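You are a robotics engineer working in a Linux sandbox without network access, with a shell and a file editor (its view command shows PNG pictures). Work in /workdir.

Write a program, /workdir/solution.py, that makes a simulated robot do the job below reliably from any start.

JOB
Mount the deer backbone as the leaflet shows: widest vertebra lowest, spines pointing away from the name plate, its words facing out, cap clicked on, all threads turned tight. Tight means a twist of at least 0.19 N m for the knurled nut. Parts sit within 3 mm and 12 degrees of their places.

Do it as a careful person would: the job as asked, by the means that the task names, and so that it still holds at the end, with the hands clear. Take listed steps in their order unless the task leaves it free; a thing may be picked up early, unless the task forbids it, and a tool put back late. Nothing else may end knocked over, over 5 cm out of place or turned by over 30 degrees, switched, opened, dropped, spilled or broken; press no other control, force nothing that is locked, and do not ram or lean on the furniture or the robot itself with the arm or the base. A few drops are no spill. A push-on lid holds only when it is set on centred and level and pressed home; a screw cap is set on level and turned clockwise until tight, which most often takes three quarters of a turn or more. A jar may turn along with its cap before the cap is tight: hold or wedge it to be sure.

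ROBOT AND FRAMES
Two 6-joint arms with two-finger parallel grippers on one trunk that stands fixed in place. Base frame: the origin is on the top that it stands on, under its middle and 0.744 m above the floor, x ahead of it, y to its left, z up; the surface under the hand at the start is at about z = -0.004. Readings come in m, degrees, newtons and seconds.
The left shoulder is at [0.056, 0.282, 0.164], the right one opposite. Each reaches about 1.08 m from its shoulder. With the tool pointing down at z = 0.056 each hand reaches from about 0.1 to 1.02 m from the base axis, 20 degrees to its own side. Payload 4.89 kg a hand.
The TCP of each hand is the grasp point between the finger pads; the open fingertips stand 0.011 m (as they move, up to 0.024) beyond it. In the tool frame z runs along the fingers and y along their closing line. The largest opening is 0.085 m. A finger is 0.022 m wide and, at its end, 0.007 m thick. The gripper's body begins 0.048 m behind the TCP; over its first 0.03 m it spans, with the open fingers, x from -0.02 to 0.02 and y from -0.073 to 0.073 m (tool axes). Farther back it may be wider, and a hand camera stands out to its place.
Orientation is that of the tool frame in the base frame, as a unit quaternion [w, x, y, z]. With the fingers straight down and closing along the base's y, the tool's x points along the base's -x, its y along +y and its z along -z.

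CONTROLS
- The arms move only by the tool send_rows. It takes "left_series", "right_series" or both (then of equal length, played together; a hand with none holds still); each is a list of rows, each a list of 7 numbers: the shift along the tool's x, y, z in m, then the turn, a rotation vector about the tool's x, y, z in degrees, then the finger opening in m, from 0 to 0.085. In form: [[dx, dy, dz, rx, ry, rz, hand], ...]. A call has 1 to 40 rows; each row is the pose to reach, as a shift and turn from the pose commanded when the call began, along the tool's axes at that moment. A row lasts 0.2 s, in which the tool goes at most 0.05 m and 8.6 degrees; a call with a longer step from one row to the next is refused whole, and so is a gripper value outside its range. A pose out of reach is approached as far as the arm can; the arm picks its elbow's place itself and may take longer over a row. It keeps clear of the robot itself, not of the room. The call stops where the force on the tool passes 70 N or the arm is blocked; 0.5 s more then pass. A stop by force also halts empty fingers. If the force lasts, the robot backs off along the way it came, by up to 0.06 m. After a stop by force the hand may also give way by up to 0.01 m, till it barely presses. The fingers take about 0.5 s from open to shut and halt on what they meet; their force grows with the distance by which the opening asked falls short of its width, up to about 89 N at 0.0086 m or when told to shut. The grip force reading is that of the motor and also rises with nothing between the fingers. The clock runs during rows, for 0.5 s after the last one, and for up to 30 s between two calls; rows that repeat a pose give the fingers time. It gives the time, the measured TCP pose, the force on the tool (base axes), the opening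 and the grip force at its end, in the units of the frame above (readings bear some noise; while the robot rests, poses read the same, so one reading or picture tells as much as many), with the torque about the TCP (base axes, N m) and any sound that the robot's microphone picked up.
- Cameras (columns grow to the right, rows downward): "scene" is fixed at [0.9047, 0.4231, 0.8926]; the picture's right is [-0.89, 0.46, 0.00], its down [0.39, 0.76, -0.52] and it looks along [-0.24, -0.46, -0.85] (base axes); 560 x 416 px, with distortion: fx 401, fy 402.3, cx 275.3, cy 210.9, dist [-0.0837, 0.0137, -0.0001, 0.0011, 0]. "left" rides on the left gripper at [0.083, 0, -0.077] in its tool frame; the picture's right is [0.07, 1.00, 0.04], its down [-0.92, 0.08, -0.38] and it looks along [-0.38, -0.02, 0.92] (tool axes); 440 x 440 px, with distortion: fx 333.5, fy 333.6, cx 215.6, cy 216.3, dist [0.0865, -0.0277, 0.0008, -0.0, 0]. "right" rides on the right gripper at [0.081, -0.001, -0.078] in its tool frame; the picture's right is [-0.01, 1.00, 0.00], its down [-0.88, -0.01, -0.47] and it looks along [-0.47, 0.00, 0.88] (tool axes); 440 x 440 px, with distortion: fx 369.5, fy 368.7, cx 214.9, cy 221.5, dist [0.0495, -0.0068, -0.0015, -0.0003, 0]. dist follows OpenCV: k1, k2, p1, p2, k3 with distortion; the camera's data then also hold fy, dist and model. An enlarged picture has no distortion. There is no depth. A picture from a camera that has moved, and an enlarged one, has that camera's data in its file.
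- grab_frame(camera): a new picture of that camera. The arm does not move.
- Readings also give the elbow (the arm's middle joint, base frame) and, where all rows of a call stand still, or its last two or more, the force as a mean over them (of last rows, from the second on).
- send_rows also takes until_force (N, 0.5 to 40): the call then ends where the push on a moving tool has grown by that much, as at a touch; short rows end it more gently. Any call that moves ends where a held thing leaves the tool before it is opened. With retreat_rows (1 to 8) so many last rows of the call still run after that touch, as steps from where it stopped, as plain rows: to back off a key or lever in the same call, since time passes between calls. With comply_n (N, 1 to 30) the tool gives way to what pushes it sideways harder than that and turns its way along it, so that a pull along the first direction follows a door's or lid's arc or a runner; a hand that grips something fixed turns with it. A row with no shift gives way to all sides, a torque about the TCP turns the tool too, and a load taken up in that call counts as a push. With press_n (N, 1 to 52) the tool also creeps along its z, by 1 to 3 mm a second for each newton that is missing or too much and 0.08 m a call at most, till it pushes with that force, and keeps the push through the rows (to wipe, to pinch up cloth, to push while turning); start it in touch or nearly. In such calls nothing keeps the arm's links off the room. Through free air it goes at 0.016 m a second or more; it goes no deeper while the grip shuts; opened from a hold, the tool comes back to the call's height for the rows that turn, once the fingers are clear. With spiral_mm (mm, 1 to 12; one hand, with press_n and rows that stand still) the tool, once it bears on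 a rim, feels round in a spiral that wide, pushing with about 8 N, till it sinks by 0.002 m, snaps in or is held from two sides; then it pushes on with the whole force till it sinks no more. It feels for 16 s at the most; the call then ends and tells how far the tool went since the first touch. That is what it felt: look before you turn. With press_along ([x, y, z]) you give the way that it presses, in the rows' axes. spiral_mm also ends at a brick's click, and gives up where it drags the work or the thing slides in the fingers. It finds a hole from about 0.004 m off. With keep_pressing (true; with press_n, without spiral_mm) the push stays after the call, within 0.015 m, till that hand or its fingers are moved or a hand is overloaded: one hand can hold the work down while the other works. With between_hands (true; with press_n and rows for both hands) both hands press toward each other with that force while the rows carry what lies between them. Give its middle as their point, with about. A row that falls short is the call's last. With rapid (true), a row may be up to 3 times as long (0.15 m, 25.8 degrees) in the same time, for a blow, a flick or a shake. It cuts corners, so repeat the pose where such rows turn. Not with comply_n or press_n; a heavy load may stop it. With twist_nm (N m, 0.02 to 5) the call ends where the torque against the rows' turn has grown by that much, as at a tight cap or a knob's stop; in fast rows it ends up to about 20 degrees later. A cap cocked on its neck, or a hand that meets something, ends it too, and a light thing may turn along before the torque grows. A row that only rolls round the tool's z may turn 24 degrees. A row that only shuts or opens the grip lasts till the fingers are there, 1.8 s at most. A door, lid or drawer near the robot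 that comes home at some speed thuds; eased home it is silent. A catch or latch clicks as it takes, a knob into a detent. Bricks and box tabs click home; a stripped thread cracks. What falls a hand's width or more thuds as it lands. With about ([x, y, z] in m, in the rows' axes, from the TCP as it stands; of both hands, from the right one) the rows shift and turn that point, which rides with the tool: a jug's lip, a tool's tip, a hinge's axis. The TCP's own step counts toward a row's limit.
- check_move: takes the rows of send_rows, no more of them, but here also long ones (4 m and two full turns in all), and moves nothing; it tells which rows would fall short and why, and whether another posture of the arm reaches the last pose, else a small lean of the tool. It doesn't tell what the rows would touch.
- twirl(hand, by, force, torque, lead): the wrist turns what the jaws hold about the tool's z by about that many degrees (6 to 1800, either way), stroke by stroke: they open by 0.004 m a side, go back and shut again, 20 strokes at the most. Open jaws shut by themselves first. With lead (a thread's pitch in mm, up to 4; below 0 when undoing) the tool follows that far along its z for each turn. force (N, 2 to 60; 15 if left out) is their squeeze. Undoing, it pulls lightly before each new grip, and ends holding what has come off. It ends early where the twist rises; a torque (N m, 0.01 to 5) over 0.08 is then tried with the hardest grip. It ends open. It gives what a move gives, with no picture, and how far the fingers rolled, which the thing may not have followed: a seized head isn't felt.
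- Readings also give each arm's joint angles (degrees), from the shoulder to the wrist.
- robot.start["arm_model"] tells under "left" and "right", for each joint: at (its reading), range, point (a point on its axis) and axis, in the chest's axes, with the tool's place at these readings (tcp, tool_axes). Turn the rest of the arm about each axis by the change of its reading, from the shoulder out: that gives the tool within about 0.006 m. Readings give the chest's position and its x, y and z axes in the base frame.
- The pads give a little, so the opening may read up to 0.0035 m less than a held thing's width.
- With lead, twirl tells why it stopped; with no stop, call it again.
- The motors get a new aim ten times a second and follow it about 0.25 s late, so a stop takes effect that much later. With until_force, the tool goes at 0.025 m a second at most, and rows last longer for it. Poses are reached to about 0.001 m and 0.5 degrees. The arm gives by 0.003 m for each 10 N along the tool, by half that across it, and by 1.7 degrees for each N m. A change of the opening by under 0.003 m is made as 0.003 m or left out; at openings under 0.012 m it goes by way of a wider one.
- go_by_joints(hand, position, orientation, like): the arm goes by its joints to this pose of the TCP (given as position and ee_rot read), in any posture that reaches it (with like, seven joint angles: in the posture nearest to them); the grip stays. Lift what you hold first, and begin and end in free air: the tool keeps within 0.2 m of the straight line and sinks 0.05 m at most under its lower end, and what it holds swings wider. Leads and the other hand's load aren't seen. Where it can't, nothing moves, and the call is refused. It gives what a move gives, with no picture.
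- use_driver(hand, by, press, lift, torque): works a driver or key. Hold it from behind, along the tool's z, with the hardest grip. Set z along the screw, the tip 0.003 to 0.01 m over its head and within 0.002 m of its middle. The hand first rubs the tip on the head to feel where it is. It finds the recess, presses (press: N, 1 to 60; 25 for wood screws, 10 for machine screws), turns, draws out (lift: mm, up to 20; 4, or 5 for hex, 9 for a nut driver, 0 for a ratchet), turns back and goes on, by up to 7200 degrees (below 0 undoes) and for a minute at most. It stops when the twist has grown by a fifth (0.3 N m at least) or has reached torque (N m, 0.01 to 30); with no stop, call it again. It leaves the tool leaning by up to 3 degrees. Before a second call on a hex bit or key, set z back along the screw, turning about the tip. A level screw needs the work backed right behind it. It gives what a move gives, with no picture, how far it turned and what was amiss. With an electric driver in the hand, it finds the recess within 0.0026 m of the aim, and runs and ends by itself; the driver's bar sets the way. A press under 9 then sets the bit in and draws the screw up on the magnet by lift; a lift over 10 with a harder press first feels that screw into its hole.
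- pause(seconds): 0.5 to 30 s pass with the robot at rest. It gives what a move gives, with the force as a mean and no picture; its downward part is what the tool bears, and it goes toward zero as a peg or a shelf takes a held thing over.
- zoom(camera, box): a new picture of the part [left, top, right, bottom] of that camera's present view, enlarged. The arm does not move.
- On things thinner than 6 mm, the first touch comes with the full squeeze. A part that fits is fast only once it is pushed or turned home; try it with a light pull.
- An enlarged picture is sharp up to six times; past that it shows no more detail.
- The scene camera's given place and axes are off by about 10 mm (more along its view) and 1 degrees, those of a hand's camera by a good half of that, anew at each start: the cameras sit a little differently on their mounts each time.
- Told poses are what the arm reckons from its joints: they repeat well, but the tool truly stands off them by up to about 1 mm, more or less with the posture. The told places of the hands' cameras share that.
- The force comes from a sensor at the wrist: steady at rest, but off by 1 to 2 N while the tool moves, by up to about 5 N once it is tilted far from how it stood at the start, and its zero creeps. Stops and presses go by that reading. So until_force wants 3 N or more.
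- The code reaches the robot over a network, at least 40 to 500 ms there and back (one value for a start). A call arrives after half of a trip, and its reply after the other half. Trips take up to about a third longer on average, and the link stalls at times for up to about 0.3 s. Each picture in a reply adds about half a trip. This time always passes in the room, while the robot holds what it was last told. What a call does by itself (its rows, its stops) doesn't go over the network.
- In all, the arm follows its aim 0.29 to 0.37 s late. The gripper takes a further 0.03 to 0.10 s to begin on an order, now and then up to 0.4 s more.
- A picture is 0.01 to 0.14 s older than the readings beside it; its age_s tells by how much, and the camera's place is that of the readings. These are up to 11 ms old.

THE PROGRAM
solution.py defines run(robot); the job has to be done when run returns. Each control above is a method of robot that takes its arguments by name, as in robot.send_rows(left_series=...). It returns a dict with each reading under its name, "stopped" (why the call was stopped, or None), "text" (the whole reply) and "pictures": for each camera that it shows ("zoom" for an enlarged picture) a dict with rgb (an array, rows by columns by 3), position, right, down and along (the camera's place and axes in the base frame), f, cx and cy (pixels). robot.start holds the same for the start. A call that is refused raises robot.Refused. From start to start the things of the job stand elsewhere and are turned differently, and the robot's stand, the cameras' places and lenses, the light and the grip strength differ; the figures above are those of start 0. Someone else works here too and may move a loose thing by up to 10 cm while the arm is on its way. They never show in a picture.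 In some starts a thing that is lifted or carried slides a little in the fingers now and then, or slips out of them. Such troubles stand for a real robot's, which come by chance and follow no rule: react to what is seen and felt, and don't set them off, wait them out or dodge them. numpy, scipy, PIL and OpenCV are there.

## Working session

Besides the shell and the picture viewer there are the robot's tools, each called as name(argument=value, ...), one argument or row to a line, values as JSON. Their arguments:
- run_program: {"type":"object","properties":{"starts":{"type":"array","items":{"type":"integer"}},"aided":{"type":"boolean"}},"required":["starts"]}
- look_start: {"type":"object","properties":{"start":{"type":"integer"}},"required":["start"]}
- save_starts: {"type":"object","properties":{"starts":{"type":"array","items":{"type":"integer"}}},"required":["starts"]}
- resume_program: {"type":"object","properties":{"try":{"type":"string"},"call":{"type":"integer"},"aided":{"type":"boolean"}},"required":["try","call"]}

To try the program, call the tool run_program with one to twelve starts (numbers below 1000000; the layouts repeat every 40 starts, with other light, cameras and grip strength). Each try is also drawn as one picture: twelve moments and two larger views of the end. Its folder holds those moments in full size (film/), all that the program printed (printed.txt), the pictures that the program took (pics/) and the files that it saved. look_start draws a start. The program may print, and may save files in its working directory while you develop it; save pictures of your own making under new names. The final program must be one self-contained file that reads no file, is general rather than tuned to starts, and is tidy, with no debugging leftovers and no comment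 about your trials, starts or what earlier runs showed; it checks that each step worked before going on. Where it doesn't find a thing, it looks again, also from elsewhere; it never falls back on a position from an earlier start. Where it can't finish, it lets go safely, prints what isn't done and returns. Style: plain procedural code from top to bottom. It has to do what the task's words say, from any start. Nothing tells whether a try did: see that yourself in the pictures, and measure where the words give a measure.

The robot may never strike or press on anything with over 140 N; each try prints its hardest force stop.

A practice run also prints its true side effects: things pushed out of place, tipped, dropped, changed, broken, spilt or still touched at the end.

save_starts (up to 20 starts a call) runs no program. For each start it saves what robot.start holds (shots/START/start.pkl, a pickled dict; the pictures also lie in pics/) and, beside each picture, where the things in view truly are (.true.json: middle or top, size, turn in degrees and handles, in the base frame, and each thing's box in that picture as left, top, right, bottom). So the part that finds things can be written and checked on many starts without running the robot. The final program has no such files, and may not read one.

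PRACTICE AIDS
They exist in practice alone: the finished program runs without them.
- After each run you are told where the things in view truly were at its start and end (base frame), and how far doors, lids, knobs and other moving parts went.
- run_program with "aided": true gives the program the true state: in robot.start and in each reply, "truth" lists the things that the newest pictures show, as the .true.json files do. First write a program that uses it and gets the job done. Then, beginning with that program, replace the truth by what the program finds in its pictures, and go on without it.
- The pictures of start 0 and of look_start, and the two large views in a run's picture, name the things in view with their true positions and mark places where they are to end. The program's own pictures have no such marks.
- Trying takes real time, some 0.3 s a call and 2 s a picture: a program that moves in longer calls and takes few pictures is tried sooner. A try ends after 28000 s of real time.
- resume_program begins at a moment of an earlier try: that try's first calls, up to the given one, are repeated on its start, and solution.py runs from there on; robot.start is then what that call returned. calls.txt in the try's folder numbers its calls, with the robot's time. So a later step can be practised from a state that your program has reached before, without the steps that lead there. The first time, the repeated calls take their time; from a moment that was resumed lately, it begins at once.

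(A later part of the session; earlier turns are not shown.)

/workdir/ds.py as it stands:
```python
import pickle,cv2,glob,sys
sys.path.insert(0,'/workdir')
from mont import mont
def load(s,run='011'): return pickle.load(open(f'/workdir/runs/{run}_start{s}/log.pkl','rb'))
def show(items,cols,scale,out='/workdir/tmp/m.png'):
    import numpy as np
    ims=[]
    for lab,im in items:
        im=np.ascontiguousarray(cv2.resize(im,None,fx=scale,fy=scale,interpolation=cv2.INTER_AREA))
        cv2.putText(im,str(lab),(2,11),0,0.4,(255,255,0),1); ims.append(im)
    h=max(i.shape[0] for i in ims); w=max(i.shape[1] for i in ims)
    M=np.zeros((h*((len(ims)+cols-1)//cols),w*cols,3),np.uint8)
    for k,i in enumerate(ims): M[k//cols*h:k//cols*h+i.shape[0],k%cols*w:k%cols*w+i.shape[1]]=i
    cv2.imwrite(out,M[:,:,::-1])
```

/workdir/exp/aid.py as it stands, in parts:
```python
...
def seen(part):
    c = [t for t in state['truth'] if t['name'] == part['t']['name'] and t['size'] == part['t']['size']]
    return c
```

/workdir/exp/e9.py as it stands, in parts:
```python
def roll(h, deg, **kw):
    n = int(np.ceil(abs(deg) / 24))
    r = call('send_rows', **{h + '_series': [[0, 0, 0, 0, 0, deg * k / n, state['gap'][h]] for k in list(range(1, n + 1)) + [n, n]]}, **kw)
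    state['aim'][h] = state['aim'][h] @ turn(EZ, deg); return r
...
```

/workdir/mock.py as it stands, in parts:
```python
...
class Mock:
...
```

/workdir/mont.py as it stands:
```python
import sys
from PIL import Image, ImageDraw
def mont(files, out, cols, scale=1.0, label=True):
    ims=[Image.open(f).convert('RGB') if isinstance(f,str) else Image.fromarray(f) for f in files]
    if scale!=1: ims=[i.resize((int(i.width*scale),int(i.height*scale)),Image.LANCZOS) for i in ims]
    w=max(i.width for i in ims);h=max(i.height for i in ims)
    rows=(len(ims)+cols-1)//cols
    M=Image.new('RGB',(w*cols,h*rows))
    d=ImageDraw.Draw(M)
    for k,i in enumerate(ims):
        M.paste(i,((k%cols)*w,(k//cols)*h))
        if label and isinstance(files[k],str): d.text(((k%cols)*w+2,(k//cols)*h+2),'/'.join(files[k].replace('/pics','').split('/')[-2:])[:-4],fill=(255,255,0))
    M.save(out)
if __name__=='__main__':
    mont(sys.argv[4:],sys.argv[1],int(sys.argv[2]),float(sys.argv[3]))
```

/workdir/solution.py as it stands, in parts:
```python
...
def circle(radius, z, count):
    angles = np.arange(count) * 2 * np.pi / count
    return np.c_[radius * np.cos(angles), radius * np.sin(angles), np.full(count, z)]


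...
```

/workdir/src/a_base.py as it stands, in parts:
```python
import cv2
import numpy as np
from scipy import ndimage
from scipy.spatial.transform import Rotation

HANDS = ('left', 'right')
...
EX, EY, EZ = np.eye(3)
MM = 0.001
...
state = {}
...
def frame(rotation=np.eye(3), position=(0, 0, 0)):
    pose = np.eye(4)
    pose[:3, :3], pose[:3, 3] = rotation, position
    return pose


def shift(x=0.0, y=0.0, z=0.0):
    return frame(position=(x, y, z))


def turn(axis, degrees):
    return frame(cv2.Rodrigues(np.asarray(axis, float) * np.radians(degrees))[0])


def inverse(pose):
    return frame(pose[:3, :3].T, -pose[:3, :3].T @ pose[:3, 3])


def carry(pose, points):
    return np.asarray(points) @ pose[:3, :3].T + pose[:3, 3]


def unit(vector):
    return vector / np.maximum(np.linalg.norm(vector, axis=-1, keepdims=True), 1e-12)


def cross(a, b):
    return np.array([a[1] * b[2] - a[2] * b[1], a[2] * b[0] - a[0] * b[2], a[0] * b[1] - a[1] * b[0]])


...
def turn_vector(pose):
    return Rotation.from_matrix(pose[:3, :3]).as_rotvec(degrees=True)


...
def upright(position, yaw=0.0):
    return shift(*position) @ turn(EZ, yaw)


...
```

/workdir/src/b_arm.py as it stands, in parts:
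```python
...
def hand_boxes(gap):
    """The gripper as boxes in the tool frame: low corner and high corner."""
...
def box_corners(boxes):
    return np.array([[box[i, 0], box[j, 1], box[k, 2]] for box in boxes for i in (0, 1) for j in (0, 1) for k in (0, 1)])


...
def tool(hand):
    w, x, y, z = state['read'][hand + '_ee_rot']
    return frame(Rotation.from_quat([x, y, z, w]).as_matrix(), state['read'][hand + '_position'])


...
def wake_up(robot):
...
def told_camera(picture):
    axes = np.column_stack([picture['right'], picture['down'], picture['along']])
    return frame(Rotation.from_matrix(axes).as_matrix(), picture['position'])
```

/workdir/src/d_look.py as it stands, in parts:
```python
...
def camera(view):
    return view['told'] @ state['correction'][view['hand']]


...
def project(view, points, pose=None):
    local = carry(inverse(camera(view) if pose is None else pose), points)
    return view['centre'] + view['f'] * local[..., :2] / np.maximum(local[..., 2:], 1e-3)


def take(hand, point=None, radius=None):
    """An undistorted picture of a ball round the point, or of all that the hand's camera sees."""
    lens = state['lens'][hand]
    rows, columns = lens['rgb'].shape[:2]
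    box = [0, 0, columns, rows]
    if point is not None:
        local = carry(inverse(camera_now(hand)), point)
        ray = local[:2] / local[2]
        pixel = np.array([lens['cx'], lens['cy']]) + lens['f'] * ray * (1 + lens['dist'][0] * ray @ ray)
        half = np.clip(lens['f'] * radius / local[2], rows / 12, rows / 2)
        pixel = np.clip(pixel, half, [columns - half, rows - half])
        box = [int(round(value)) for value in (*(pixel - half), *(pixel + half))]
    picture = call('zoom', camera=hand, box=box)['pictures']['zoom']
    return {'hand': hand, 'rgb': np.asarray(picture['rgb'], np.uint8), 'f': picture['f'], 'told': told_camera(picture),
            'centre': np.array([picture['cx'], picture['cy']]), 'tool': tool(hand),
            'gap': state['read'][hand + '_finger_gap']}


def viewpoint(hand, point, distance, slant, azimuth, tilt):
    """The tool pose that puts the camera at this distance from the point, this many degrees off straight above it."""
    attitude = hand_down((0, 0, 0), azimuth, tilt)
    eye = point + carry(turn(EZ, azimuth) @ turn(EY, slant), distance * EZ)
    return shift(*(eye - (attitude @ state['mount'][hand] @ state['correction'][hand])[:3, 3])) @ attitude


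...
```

View /workdir/tmp/m.png

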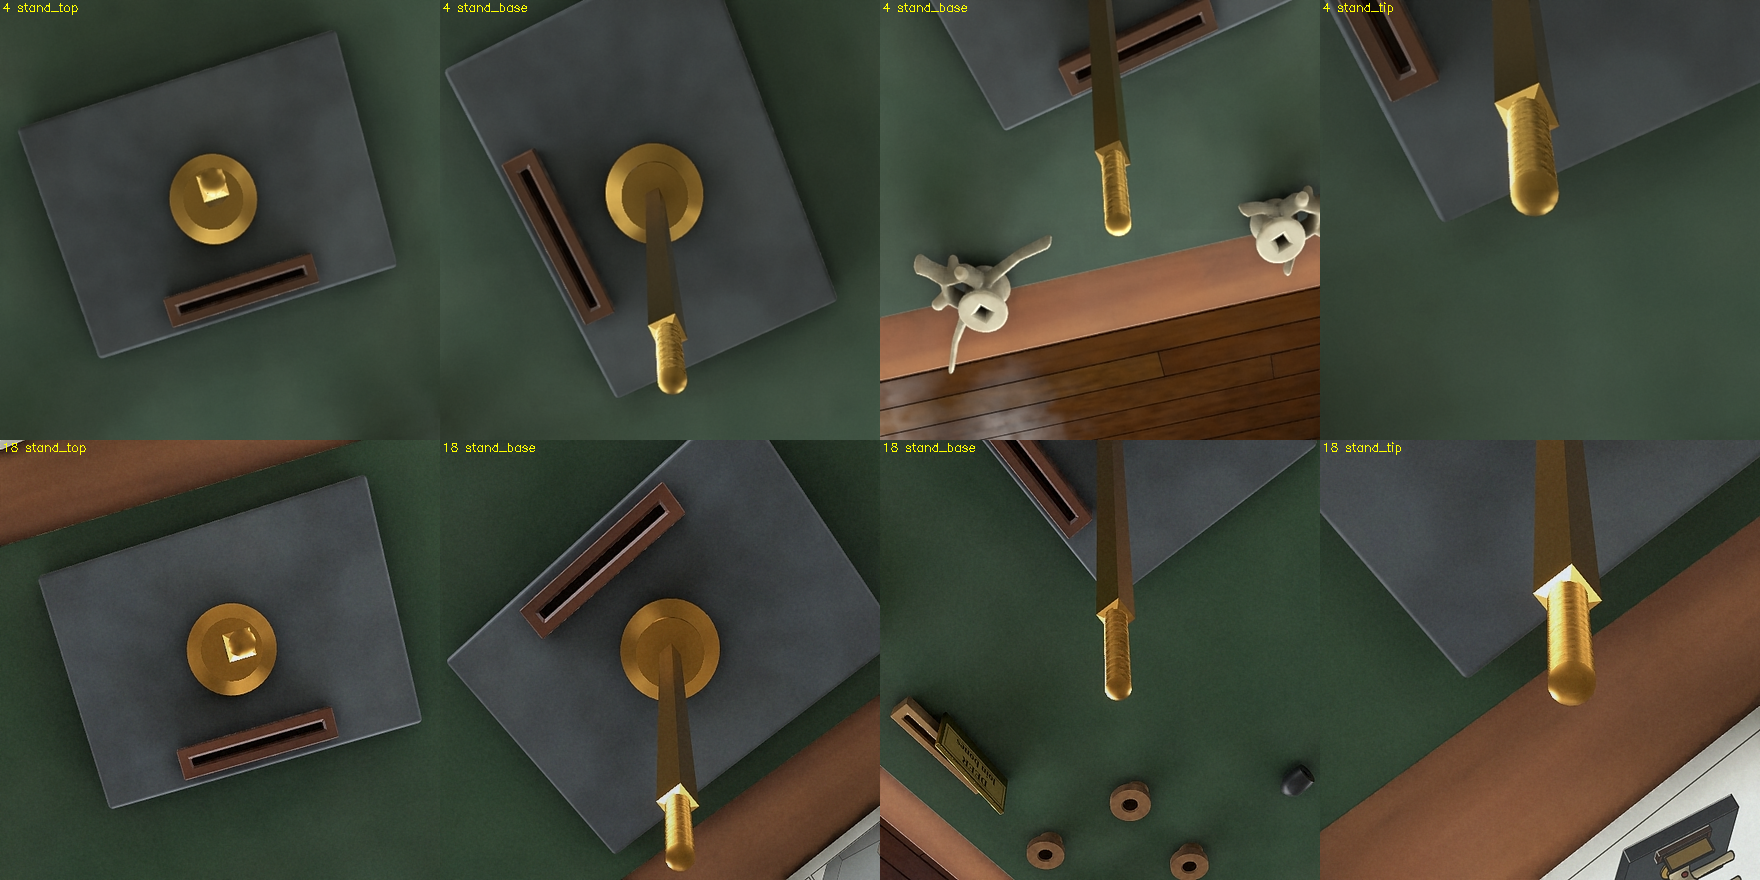

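```bash
cd /workdir && mkdir -p old && cp -r src old/src1 && cat > src/c_things.py <<'EOF'
# ---------------------------------------------------------------- the things' shapes
# A shape is made of convex solids and of marks: loops on or just under a face, such as the rim of a bore.
# Sizes are nominal, in mm; the kit's true scale is measured on the stand. A part's frame lies at the lower end of
# its bore, z along the bore. Assembled, all frames share the stand's axes: spines along +y, slot and words toward -y.

def ring(radius, z, count=32):
    angles = np.arange(count) * 2 * np.pi / count
    return np.c_[radius * np.cos(angles), radius * np.sin(angles), np.full(count, z)]


def rectangle(width, depth, z, y=0):
    return np.array([[i * width / 2, y + j * depth / 2, z] for i, j in ((-1, -1), (1, -1), (1, 1), (-1, 1))])


def block(width, depth, bottom, top, y=0):
    return np.vstack([rectangle(width, depth, bottom, y), rectangle(width, depth, top, y)])


def lathe(*profile):
    return np.vstack([ring(radius, z) for radius, z in profile])


def ball(centre, radii):
    return centre + radii * np.vstack([ring(np.cos(rise), np.sin(rise), 10) for rise in np.radians([-72, -36, 0, 36, 72])])


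def stand_shape():
    slate, collar, shoulder, top = 20.00, 31.20, 218.50, 251.30
    slot_y, slot_top, rod, tip = -42.00, 30.00, 6.00, 2.45
    solids = [block(147, 108.00, 0, slate), block(70.00, 14.00, slate, slot_top, slot_y),
              lathe((20.00, slate), (20.00, 23.00), (13.50, collar)),
              np.vstack([block(rod, rod, collar, shoulder), rectangle(3, 3, 221.80)]),
              lathe((tip, 220), (tip, top - 1), (1.70, top))]
    marks = [(rectangle(62.00, 6.00, slot_top, slot_y), EZ, 0), (rectangle(60.00, 3.80, slot_top - 1, slot_y), EZ, 1)]
    return solids, marks


def disc_shape():
    radius, height, bore, rim = 12.30, 5.90, 4.65, 5.65
    marks = [(ring(rim, height), EZ, 0), (ring(bore, height - 1), EZ, 1), (ring(rim, 0), -EZ, 0), (ring(bore, 1), -EZ, 1)]
    return [lathe((radius, 0), (radius, height))], marks


def nut_shape():
    radius, face, height, bore, rim = 13.50, 12.70, 13.70, 2.65, 3.20
    marks = [(ring(rim, height), EZ, 0), (ring(bore, height - 0.5), EZ, 1), (ring(rim, 0), -EZ, 0), (ring(bore, 0.5), -EZ, 1)]
    return [lathe((face, 0), (radius, 1), (radius, height - 1), (face, height))], marks


def cap_shape():
    solid = lathe((6.50, 0), (7.20, 5), (7.35, 9), (6.60, 13), (3.50, 17), (0.5, 18.60))
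    return [solid], [(ring(3.65, 0), -EZ, 0), (ring(2.65, 1), -EZ, 1)]


def plate_shape():
    border = rectangle(53.00, 20.00, -1.5, 19.50)[:, [0, 2, 1]]
    return [block(58.90, 3.00, 0, 31.4)], [(border, -EY, 0)]


def bone_shape(rank):
    height, reach, length = 29.42 - 0.98 * rank, 63.00 - 7.30 * rank, 42.00 + 1.00 * rank
    radius, face, waist = 13.00, 12.00, 11.00
    solids = [lathe((face, 0), (radius, 1.5), (radius, 3), (waist, 10)), lathe((waist, 2), (waist, height - 2)),
              lathe((waist, height - 10), (radius, height - 3), (radius, height - 1.5), (face, height))]
    marks = [(rectangle(side, side, z), normal, depth) for side, depth in ((9.60, 0), (6.60, 1.5))
             for z, normal in ((height - depth, EZ), (depth, -EZ))]
    return solids, marks


def leaflet_shape():
    return [np.vstack([rectangle(420, 2, 1), rectangle(420, 2, 263.00, 150.00)])], []


def board_shape():
    return [block(825, 305.00, -9, 0)], []


@functools.cache
def shape(kind, rank=0):
    """A shape's corners, the planes of its faces, its edges with their two faces each, and its marks."""
    builders = {'stand': stand_shape, 'disc': disc_shape, 'nut': nut_shape, 'cap': cap_shape, 'plate': plate_shape,
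                'leaflet': leaflet_shape, 'board': board_shape}
    solids, marks = bone_shape(rank) if kind == 'bone' else builders[kind]()
    planes, firsts, edges, sides = [], [], [], []
    for solid in solids:
        hull = ConvexHull(solid * MM)
        firsts.append(len(planes))
        for face, (corners, neighbours) in enumerate(zip(hull.simplices, hull.neighbors)):
            for corner, neighbour in enumerate(neighbours):
                if face < neighbour and hull.equations[face, :3] @ hull.equations[neighbour, :3] < 0.99999:
                    edges.append(hull.points[np.delete(corners, corner)])
                    sides.append((len(planes) + face, len(planes) + neighbour))
        planes.extend(hull.equations)
    planes, sides, corners = np.array(planes), np.array(sides), np.vstack(solids) * MM
    low, high = corners.min(0), corners.max(0)
    bend = (planes[sides[:, 0], :3] * planes[sides[:, 1], :3]).sum(1)
    return {'corners': corners, 'planes': planes, 'firsts': firsts, 'edges': np.array(edges), 'sides': sides,
            'creases': (bend < 0.8) & (kind != 'bone'), 'size': high - low, 'middle': (low + high) / 2,
            'marks': [(np.stack([loop, np.roll(loop, 1, 0)], 1) * MM, normal, depth * MM) for loop, normal, depth in marks]}


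def shape_of(thing):
    return shape(thing['kind'], thing.get('rank', 0))


def scale_of(thing):
    return 1.0 if thing['kind'] == 'leaflet' else state['scale']


def size(thing):
    return shape_of(thing)['size'] * scale_of(thing)


def middle(thing):
    """The middle of a thing's bounding box, in its own frame."""
    return shape_of(thing)['middle'] * scale_of(thing)


EOF
cat > src/e_fit.py <<'EOF'
# ---------------------------------------------------------------- fitting shapes to pictures

def hidden_by(thing, points, eye):
    """Which points the thing's solids hide from the eye, all in the thing's frame."""
    form, scale = shape_of(thing), scale_of(thing)
    normals, offsets = form['planes'][:, :3].astype(np.float32), form['planes'][:, 3] * scale + 0.1 * MM
    here = points.astype(np.float32) @ normals.T + offsets.astype(np.float32)
    change = (normals @ eye + offsets).astype(np.float32) - here
    crossing = -here / np.where(change == 0, 1e-9, change)
    enters = np.maximum.reduceat(np.where(change < 0, crossing, 0), form['firsts'], axis=1)
    leaves = np.minimum.reduceat(np.where(change >= 0, crossing, 1), form['firsts'], axis=1)
    return (np.maximum(enters, 0) < leaves).any(1)


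def outline(thing, pose, view, count=260, others=()):
    """Points on the edges that the thing would show in this view, with their pixels and the edges' normals there."""
    form, scale = shape_of(thing), scale_of(thing)
    eye = carry(inverse(pose), camera(view)[:3, 3])
    facing = (form['planes'] @ np.r_[eye / scale, 1] > 0)[form['sides']]
    edges = [form['edges'][(facing[:, 0] != facing[:, 1]) | (facing[:, 0] & form['creases'])]]
    lifts = [np.zeros((len(edges[0]), 3))]
    for loop, normal, depth in form['marks']:
        if unit(eye - loop[0, 0] * scale) @ normal > (0.6 if depth else 0.2):
            edges.append(loop)
            lifts.append(np.tile(normal * depth, (len(loop), 1)))
    edges, lifts = np.concatenate(edges) * scale, np.concatenate(lifts)
    along = edges[:, 1] - edges[:, 0]
    ends = np.r_[0, np.cumsum(np.linalg.norm(unit(edges[:, 1] - eye) - unit(edges[:, 0] - eye), axis=1))]
    rows, columns = view['open'].shape
    step = min(ends[-1] / count, 4 * rows / count / view['f'])
    share, index = np.modf(np.interp(np.arange(step / 2, ends[-1], step), ends, np.arange(len(ends))))
    index = index.astype(int)
    local = edges[index, 0] + share[:, None] * along[index]
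    points = carry(pose, local)
    pixels = project(view, points)
    shown = ((pixels > 2) & (pixels < [columns - 3, rows - 3])).all(1)
    shown[shown] = view['open'][tuple(pixels[shown, ::-1].astype(int).T)]
    in_view = shown.mean()
    shown[shown] = ~hidden_by(thing, (local + lifts[index])[shown], eye)
    for other, place in others:
        back = inverse(place)
        shown[shown] = ~hidden_by(other, carry(back, points[shown]), carry(back @ pose, eye))
    tangents = unit(project(view, carry(pose, local + 1e-4 * unit(along[index]))[shown]) - pixels[shown])
    return {'points': points[shown], 'pixels': pixels[shown], 'normals': tangents[:, ::-1] * [1, -1], 'in_view': in_view}


def pixels_per_metre(view, point):
    return view['f'] / max(carry(inverse(camera(view)), point)[2], 0.03)


def gradients(image, blur):
    image = cv2.GaussianBlur(image.astype(np.float32), (0, 0), blur)
    return cv2.Sobel(image, -1, 1, 0, scale=1 / 8), cv2.Sobel(image, -1, 0, 1, scale=1 / 8)


def edge_maps(view, shrink):
    """For each of twelve directions, how clearly the shrunk picture shows an edge across it."""
    if ('maps', shrink) not in view:
        dx, dy = gradients(cv2.resize(view['tones'], None, fx=1 / shrink, fy=1 / shrink, interpolation=cv2.INTER_AREA), 0.7)
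        xx, xy, yy = (dx * dx).sum(2), (dx * dy).sum(2), (dy * dy).sum(2)
        floor = 1.2 * np.sqrt(np.percentile(xx + yy, 35))
        across = [np.sqrt(np.maximum(xx * np.cos(a) ** 2 + xy * np.sin(2 * a) + yy * np.sin(a) ** 2, 0))
                  for a in np.arange(12, dtype=np.float32) * np.float32(np.pi / 12)]
        clear = [np.maximum(across[k] - 1.5 * across[k - 6] - floor, 0) for k in range(12)]
        view['maps', shrink] = np.array([cv2.GaussianBlur(edge / (edge + 4 + floor), (0, 0), 0.7) for edge in clear])
    return view['maps', shrink]


def best_shift(view, edge, reach, grain):
    """The shift in pixels, by up to reach metres, that lays these edges best on the picture, and how well."""
    if len(edge['points']) < 12:
        return np.zeros(2), 0.0
    density = pixels_per_metre(view, edge['points'].mean(0))
    shrink = int(np.clip(round(grain * density), 1, 8))
    span = int(np.clip(reach * density / shrink, 2, 90))
    if ('windows', shrink, span) not in view:
        padded = np.pad(edge_maps(view, shrink), ((0, 0), (span, span + 1), (span, span + 1)), constant_values=0.05)
        view['windows', shrink, span] = sliding_window_view(padded, (2 * span + 1, 2 * span + 1), (1, 2))
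    columns, rows = ((edge['pixels'] + 0.5) / shrink).astype(int).T
    directions = np.round(np.arctan2(edge['normals'][:, 1], edge['normals'][:, 0]) * 12 / np.pi).astype(int) % 12
    scores = view['windows', shrink, span][directions, rows, columns].mean(0)
    row, column = np.unravel_index(scores.argmax(), scores.shape)
    return shrink * (np.array([column, row]) - span), scores.max()


def edge_offsets(view, pixels, normals, spread):
    """How far along each normal the picture shows the likeliest edge, and how clear that edge is (0 to 1)."""
    if 'slopes' not in view:
        view['slopes'] = gradients(view['tones'], 1.1)
        view['grain'] = np.percentile(np.linalg.norm(view['slopes'][0], axis=2), 40)
    steps = np.arange(-int(2.5 * spread) - 2, int(2.5 * spread) + 3)
    tangents = normals[:, ::-1] * [1, -1]
    spots = pixels[:, None] + steps[:, None] * normals[:, None]
    dx, dy = (sum(cv2.remap(slope, (spots + side * tangents[:, None]).astype(np.float32), None, cv2.INTER_LINEAR)
                  for side in (-2, 0, 2)) / 3 for slope in view['slopes'])
    across, along = (np.linalg.norm(dx * way[:, None, :1] + dy * way[:, None, 1:], axis=2) for way in (normals, tangents))
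    strength = np.maximum(across - 1.5 * along - 1.3 * view['grain'], 0)[:, 1:-1]
    before, here, after = across[:, :-2], across[:, 1:-1], across[:, 2:]
    clear = np.where((here > before) & (here >= after), strength / (strength + 0.5 + view['grain']), 0)
    places = steps[1:-1] + np.clip(0.5 * (before - after) / np.minimum(before - 2 * here + after, -1e-6), -0.5, 0.5)
    best = np.arange(len(pixels)), (clear * np.exp(-0.5 * (places / spread) ** 2)).argmax(1)
    return places[best], clear[best]


def fit(thing, guess, views, doubt, reach=0.0, others=(), calibrate=(), scale_doubt=0.0):
    """Lay the thing's shape on the views. Gives its pose and, for each view, the share of its edges that are seen.

    doubt is how far the guess may be off: along x, y and z in m, then about x, y and z in degrees. With reach, each
    view is first searched that far round the guess. The cameras named in calibrate and the kit's scale are corrected too.
    """
    grain = GRAIN[thing['kind']]
    doubts = np.r_[doubt[:3], np.radians(doubt[3:]), scale_doubt,
                   np.concatenate([CAMERA_DOUBT * (hand in calibrate) for hand in HANDS]),
                   np.full(2 * len(views), POSTURE_DOUBT * (len(views) > 1))]
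    pose, moved = guess.copy(), np.zeros(len(doubts))
    for spread in ([None] if reach else []) + [2.2 * grain, 1.6 * grain, 1.1 * grain, 0.8 * grain, 0.6 * grain, 0.5 * grain, 0.5 * grain]:
        pivot = carry(pose, middle(thing))
        matrices, misses, support = [np.eye(len(doubts))], [-moved], []
        for number, view in enumerate(views):
            edge = outline(thing, pose, view, others=others)
            if len(edge['points']) < 12:
                support.append(0.0)
                continue
            lens, normals = camera(view), edge['normals']
            first = next(k for k, earlier in enumerate(views) if np.allclose(earlier['told'], view['told'], atol=3e-4))
            own = slice(19 + 2 * first, 21 + 2 * first)
            local = carry(inverse(lens), edge['points'])
            density = view['f'] / local[:, 2]
            if spread is None:
                offsets, weights = normals @ best_shift(view, edge, reach, grain)[0], np.ones(len(normals))
            else:
                pixels = edge['pixels'] + density[:, None] * (moved * doubts)[own]
                width = np.clip(spread * np.median(density), 1.2, 16)
                offsets, clear = edge_offsets(view, pixels, normals, width)
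                weights = clear * np.exp(-0.5 * (offsets / width) ** 2)
                support.append(weights.mean())
            pull = np.c_[normals, -(normals * local[:, :2]).sum(1) / local[:, 2]]
            world = pull @ lens[:3, :3].T
            matrix = np.zeros((len(normals), len(doubts)))
            matrix[:, :7] = np.c_[world, np.cross(edge['points'] - pivot, world),
                                  (world * (edge['points'] - pose[:3, 3])).sum(1)]
            column = 7 + 6 * HANDS.index(view['hand'])
            matrix[:, column:column + 6] = -np.c_[pull, np.cross(local, pull)]
            matrix[:, own] = normals
            trust = np.sqrt(weights) / np.maximum(grain, 1.5 / density)
            matrices.append(matrix * doubts * trust[:, None])
            misses.append(offsets / density * trust)
        matrix, miss = np.vstack(matrices), np.concatenate(misses)
        change = np.linalg.solve(matrix.T @ matrix, matrix.T @ miss)
        moved += change
        change *= doubts
        pose = shift(*(pivot + change[:3])) @ turn(change[3:6], np.degrees(1)) @ shift(*-pivot) @ pose
        state['scale'] *= 1 + change[6]
        for hand, part in zip(HANDS, (change[7:13], change[13:19])):
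            state['correction'][hand] = state['correction'][hand] @ shift(*part[:3]) @ turn(part[3:], np.degrees(1))
    return pose, np.array(support)


GRAIN = {'stand': 0.6 * MM, 'disc': 0.4 * MM, 'nut': 0.45 * MM, 'cap': 0.4 * MM, 'plate': 0.5 * MM, 'bone': 0.8 * MM,
         'leaflet': 5 * MM, 'board': 4 * MM}
CAMERA_DOUBT = np.r_[np.full(3, 7 * MM), np.full(3, np.radians(0.8))]
POSTURE_DOUBT = 0.3 * MM


EOF
python3 - <<'EOF'
s=open('/workdir/src/a_base.py').read()
s=s.replace("import cv2\nimport numpy as np\nfrom scipy import ndimage\n","import functools\n\nimport cv2\nimport numpy as np\nfrom numpy.lib.stride_tricks import sliding_window_view\nfrom scipy import ndimage\nfrom scipy.spatial import ConvexHull\n")
open('/workdir/src/a_base.py','w').write(s)
s=open('/workdir/src/d_look.py').read()
a=s.index("    return {'hand': hand, 'rgb'"); b=s.index("def viewpoint")
s=s[:a]+'''    return develop({'hand': hand, 'rgb': np.asarray(picture['rgb'], np.uint8), 'f': picture['f'],
                    'told': told_camera(picture), 'centre': np.array([picture['cx'], picture['cy']]),
                    'tool': tool(hand), 'gap': state['read'][hand + '_finger_gap']})


def develop(view):
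    """Add the picture's tones, with its colours stressed, and the mask of what the gripper leaves open."""
    rgb = view['rgb'].astype(np.float32)
    view['tones'] = 255 * (rgb / 255) ** 0.75 @ np.float32([[0.4, 1.0, 0.4], [0.5, -1.0, 0.4], [0.3, 0, -0.8]])
    mask = np.ones(rgb.shape[:2], np.uint8)
    for box in hand_boxes(min(view['gap'], 0.085))[[0, 1, 2, 4, 5, 6]]:
        corners = project(view, carry(view['tool'], box_corners([box])))
        cv2.fillConvexPoly(mask, cv2.convexHull(np.clip(corners, -9999, 9999).astype(np.int32)), 0)
    view['open'] = mask > 0
    return view


'''+s[b:]
open('/workdir/src/d_look.py','w').write(s)
EOF
cat > dev.py <<'EOF'
# exec'd by dev scripts: loads the sources and dataset helpers
import sys,glob,time,pickle; sys.path.insert(0,'/workdir')
from ds import load, show
import mock
for _f in sorted(glob.glob('/workdir/src/*.py')): exec(compile(open(_f).read(),_f,'exec'))
np.set_printoptions(precision=2,suppress=True,linewidth=170)
STARTS=(1,3,4,5,7,8,12,13,18)
KIND = {'slate': 'stand', 'loin ': 'bone', 'cork ': 'disc', 'name ': 'plate', 'knurl': 'nut', 'acorn': 'cap'}
def kind_of(t): return KIND.get(t['name'][:5]) or ('leaflet' if 'leaflet' in t['name'] else 'board' if 'board' in t['name'] else None)
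def thing_of(t):
    k=kind_of(t); th=dict(kind=k,name=k)
    if k=='bone': th['rank']=int(round((126.3-1000*t['size'][0]/state['scale'])/14.6))
    return th
def true_pose(t):
    th=thing_of(t); c=np.array(t['centre'])
    if th['kind']=='stand': return upright([c[0],c[1],t['foot_top_z'][0]],t['yaw'])
    if th['kind']=='board': return upright(c,t['yaw'])
    if th['kind']=='leaflet': return upright([c[0],c[1],t['foot_top_z'][0]],t['yaw'])@shift(y=-0.0965)
    if th['kind']=='cap' and t['tilt']>45: return upright(c,t['yaw'])@turn(EX,-90)@shift(*-middle(th))
    return upright(c,t['yaw'])@shift(*-middle(th))
def open_start(s,run='011',cal=True):
    wake_up(mock.Mock(s)); L=load(s,run)
    st=[t for t in L['truth'] if 'slate' in t['name']][0]; state['scale']=st['size'][2]/0.2513; state['board_z']=st['foot_top_z'][0]
    L['stand']=true_pose(st)
    if cal:
        c=pickle.load(open(f'/workdir/tmp/cal{s}.pkl','rb')); state['scale']=c['scale']; state['correction']=c['correction']; L['stand_fit']=c['pose']
    for v in L['views']: develop(v)
    return L
def draw(v,things,count=400):
    im=v['rgb'].copy(); im[~v['open']]//=2
    for th,pose in things:
        for u in outline(th,pose,v,count)['pixels']: cv2.circle(im,tuple((u*16).round().astype(int)),14,(255,0,255),-1,cv2.LINE_AA,4)
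    return im
def err(pose,true): return np.r_[1000*(pose[:3,3]-true[:3,3]),turn_vector(pose@inverse(true))]
EOF
cat > tmp/cal.py <<'EOF'
exec(open('/workdir/dev.py').read())
it=[]
for s in STARTS:
    L=open_start(s,cal=False); th=dict(kind='stand'); t0=time.time()
    V=[v for v in L['views'] if v['tag'] in('stand_top','stand_all','stand_base')]
    pose,sup=fit(th,L['stand'],V,[.01,.01,.01,.05,.05,2],reach=0.015,calibrate=HANDS,scale_doubt=.02)
    pose,sup=fit(th,pose,V,[.01,.01,.01,.05,.05,2],reach=0.004,calibrate=HANDS,scale_doubt=.02)
    V=[v for v in L['views'] if v['tag'].startswith('stand')]
    pose,sup=fit(th,pose,V,[.01,.01,.01,.05,.05,2],reach=0.004,calibrate=HANDS,scale_doubt=.02)
    print(s,err(pose,L['stand']),round(state['scale']*251.3,1),[t['size'][2] for t in L['truth'] if 'slate' in t['name']],[err(state['correction'][h],np.eye(4)) for h in HANDS],sup.min().round(2),sup.mean().round(2),round(time.time()-t0,1))
    pickle.dump(dict(scale=state['scale'],correction=state['correction'],pose=pose),open(f'/workdir/tmp/cal{s}.pkl','wb'))
    if s in(4,18): it+=[(s,draw(v,[(th,pose)])) for v in [V[0],V[2],V[3],V[5]]]
show(it,4,1)
EOF
python3 tmp/cal.py
```

```text
1 [-0.18 -0.15  0.48 -0.01  0.01 -0.19] 251.7 [0.251] [array([-1.42, -4.16,  2.26, -0.51, -0.17,  0.06]), array([-6.2 , -1.24,  0.62, -0.08, -0.37, -0.25])] 0.58 0.71 1.7
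3 [-0.69  0.16 -0.43  0.    0.06  0.26] 250.5 [0.25] [array([ 1.58, -0.94,  3.23,  0.04, -0.15, -0.19]), array([ 6.23,  0.86, -3.48, -0.23,  0.46,  0.05])] 0.62 0.71 1.5
4 [-0.05 -0.61 -0.17 -0.03  0.04  0.37] 247.0 [0.247] [array([-0.85,  5.35,  4.86, -0.38,  0.39, -0.22]), array([-4.83,  0.04, -3.72, -0.32,  0.3 , -0.2 ])] 0.59 0.7 1.5
5 [-0.29 -0.79 -0.68 -0.08  0.07  0.18] 239.5 [0.239] [array([  5.35,   1.66, -12.47,   0.1 ,   0.25,  -0.01]), array([  8.23,  -1.01, -11.05,  -0.04,   0.2 ,  -0.14])] 0.66 0.74 1.4
7 [ 0.01  0.09 -4.62  0.03 -0.02  0.49] 255.5 [0.251] [array([-4.8 , -0.14, -6.71,  0.67, -0.  , -0.25]), array([ 0.26, -0.76,  5.71, -0.12, -0.21, -0.1 ])] 0.59 0.68 1.0
8 [-0.31 -0.28 -0.77 -0.04 -0.01  0.25] 238.0 [0.237] [array([-1.94,  3.97, -0.71, -0.12,  0.14,  0.16]), array([ 5.4 , -0.59,  5.46,  0.24,  0.22,  0.06])] 0.62 0.73 1.5
12 [-1.18  0.95  0.17  0.08  0.02  0.65] 244.0 [0.244] [array([-2.1 , -4.32,  5.78,  0.61,  0.37, -0.05]), array([-3.33,  0.58,  2.3 , -0.53,  0.19,  0.13])] 0.59 0.7 1.5
13 [0.86 0.87 1.2  0.07 0.03 0.05] 248.2 [0.25] [array([-5.54, -3.25,  8.04, -0.19, -0.3 ,  0.16]), array([ 4.53,  1.38, 13.54,  0.36, -0.  ,  0.36])] 0.41 0.66 1.5
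18 [ 0.14  0.31 -1.25  0.03 -0.02 -0.01] 256.8 [0.256] [array([ 9.  , -0.22,  5.48, -0.19, -0.33, -0.1 ]), array([-2.82,  1.8 ,  0.82, -0.1 , -0.29,  0.34])] 0.63 0.72 1.6
```

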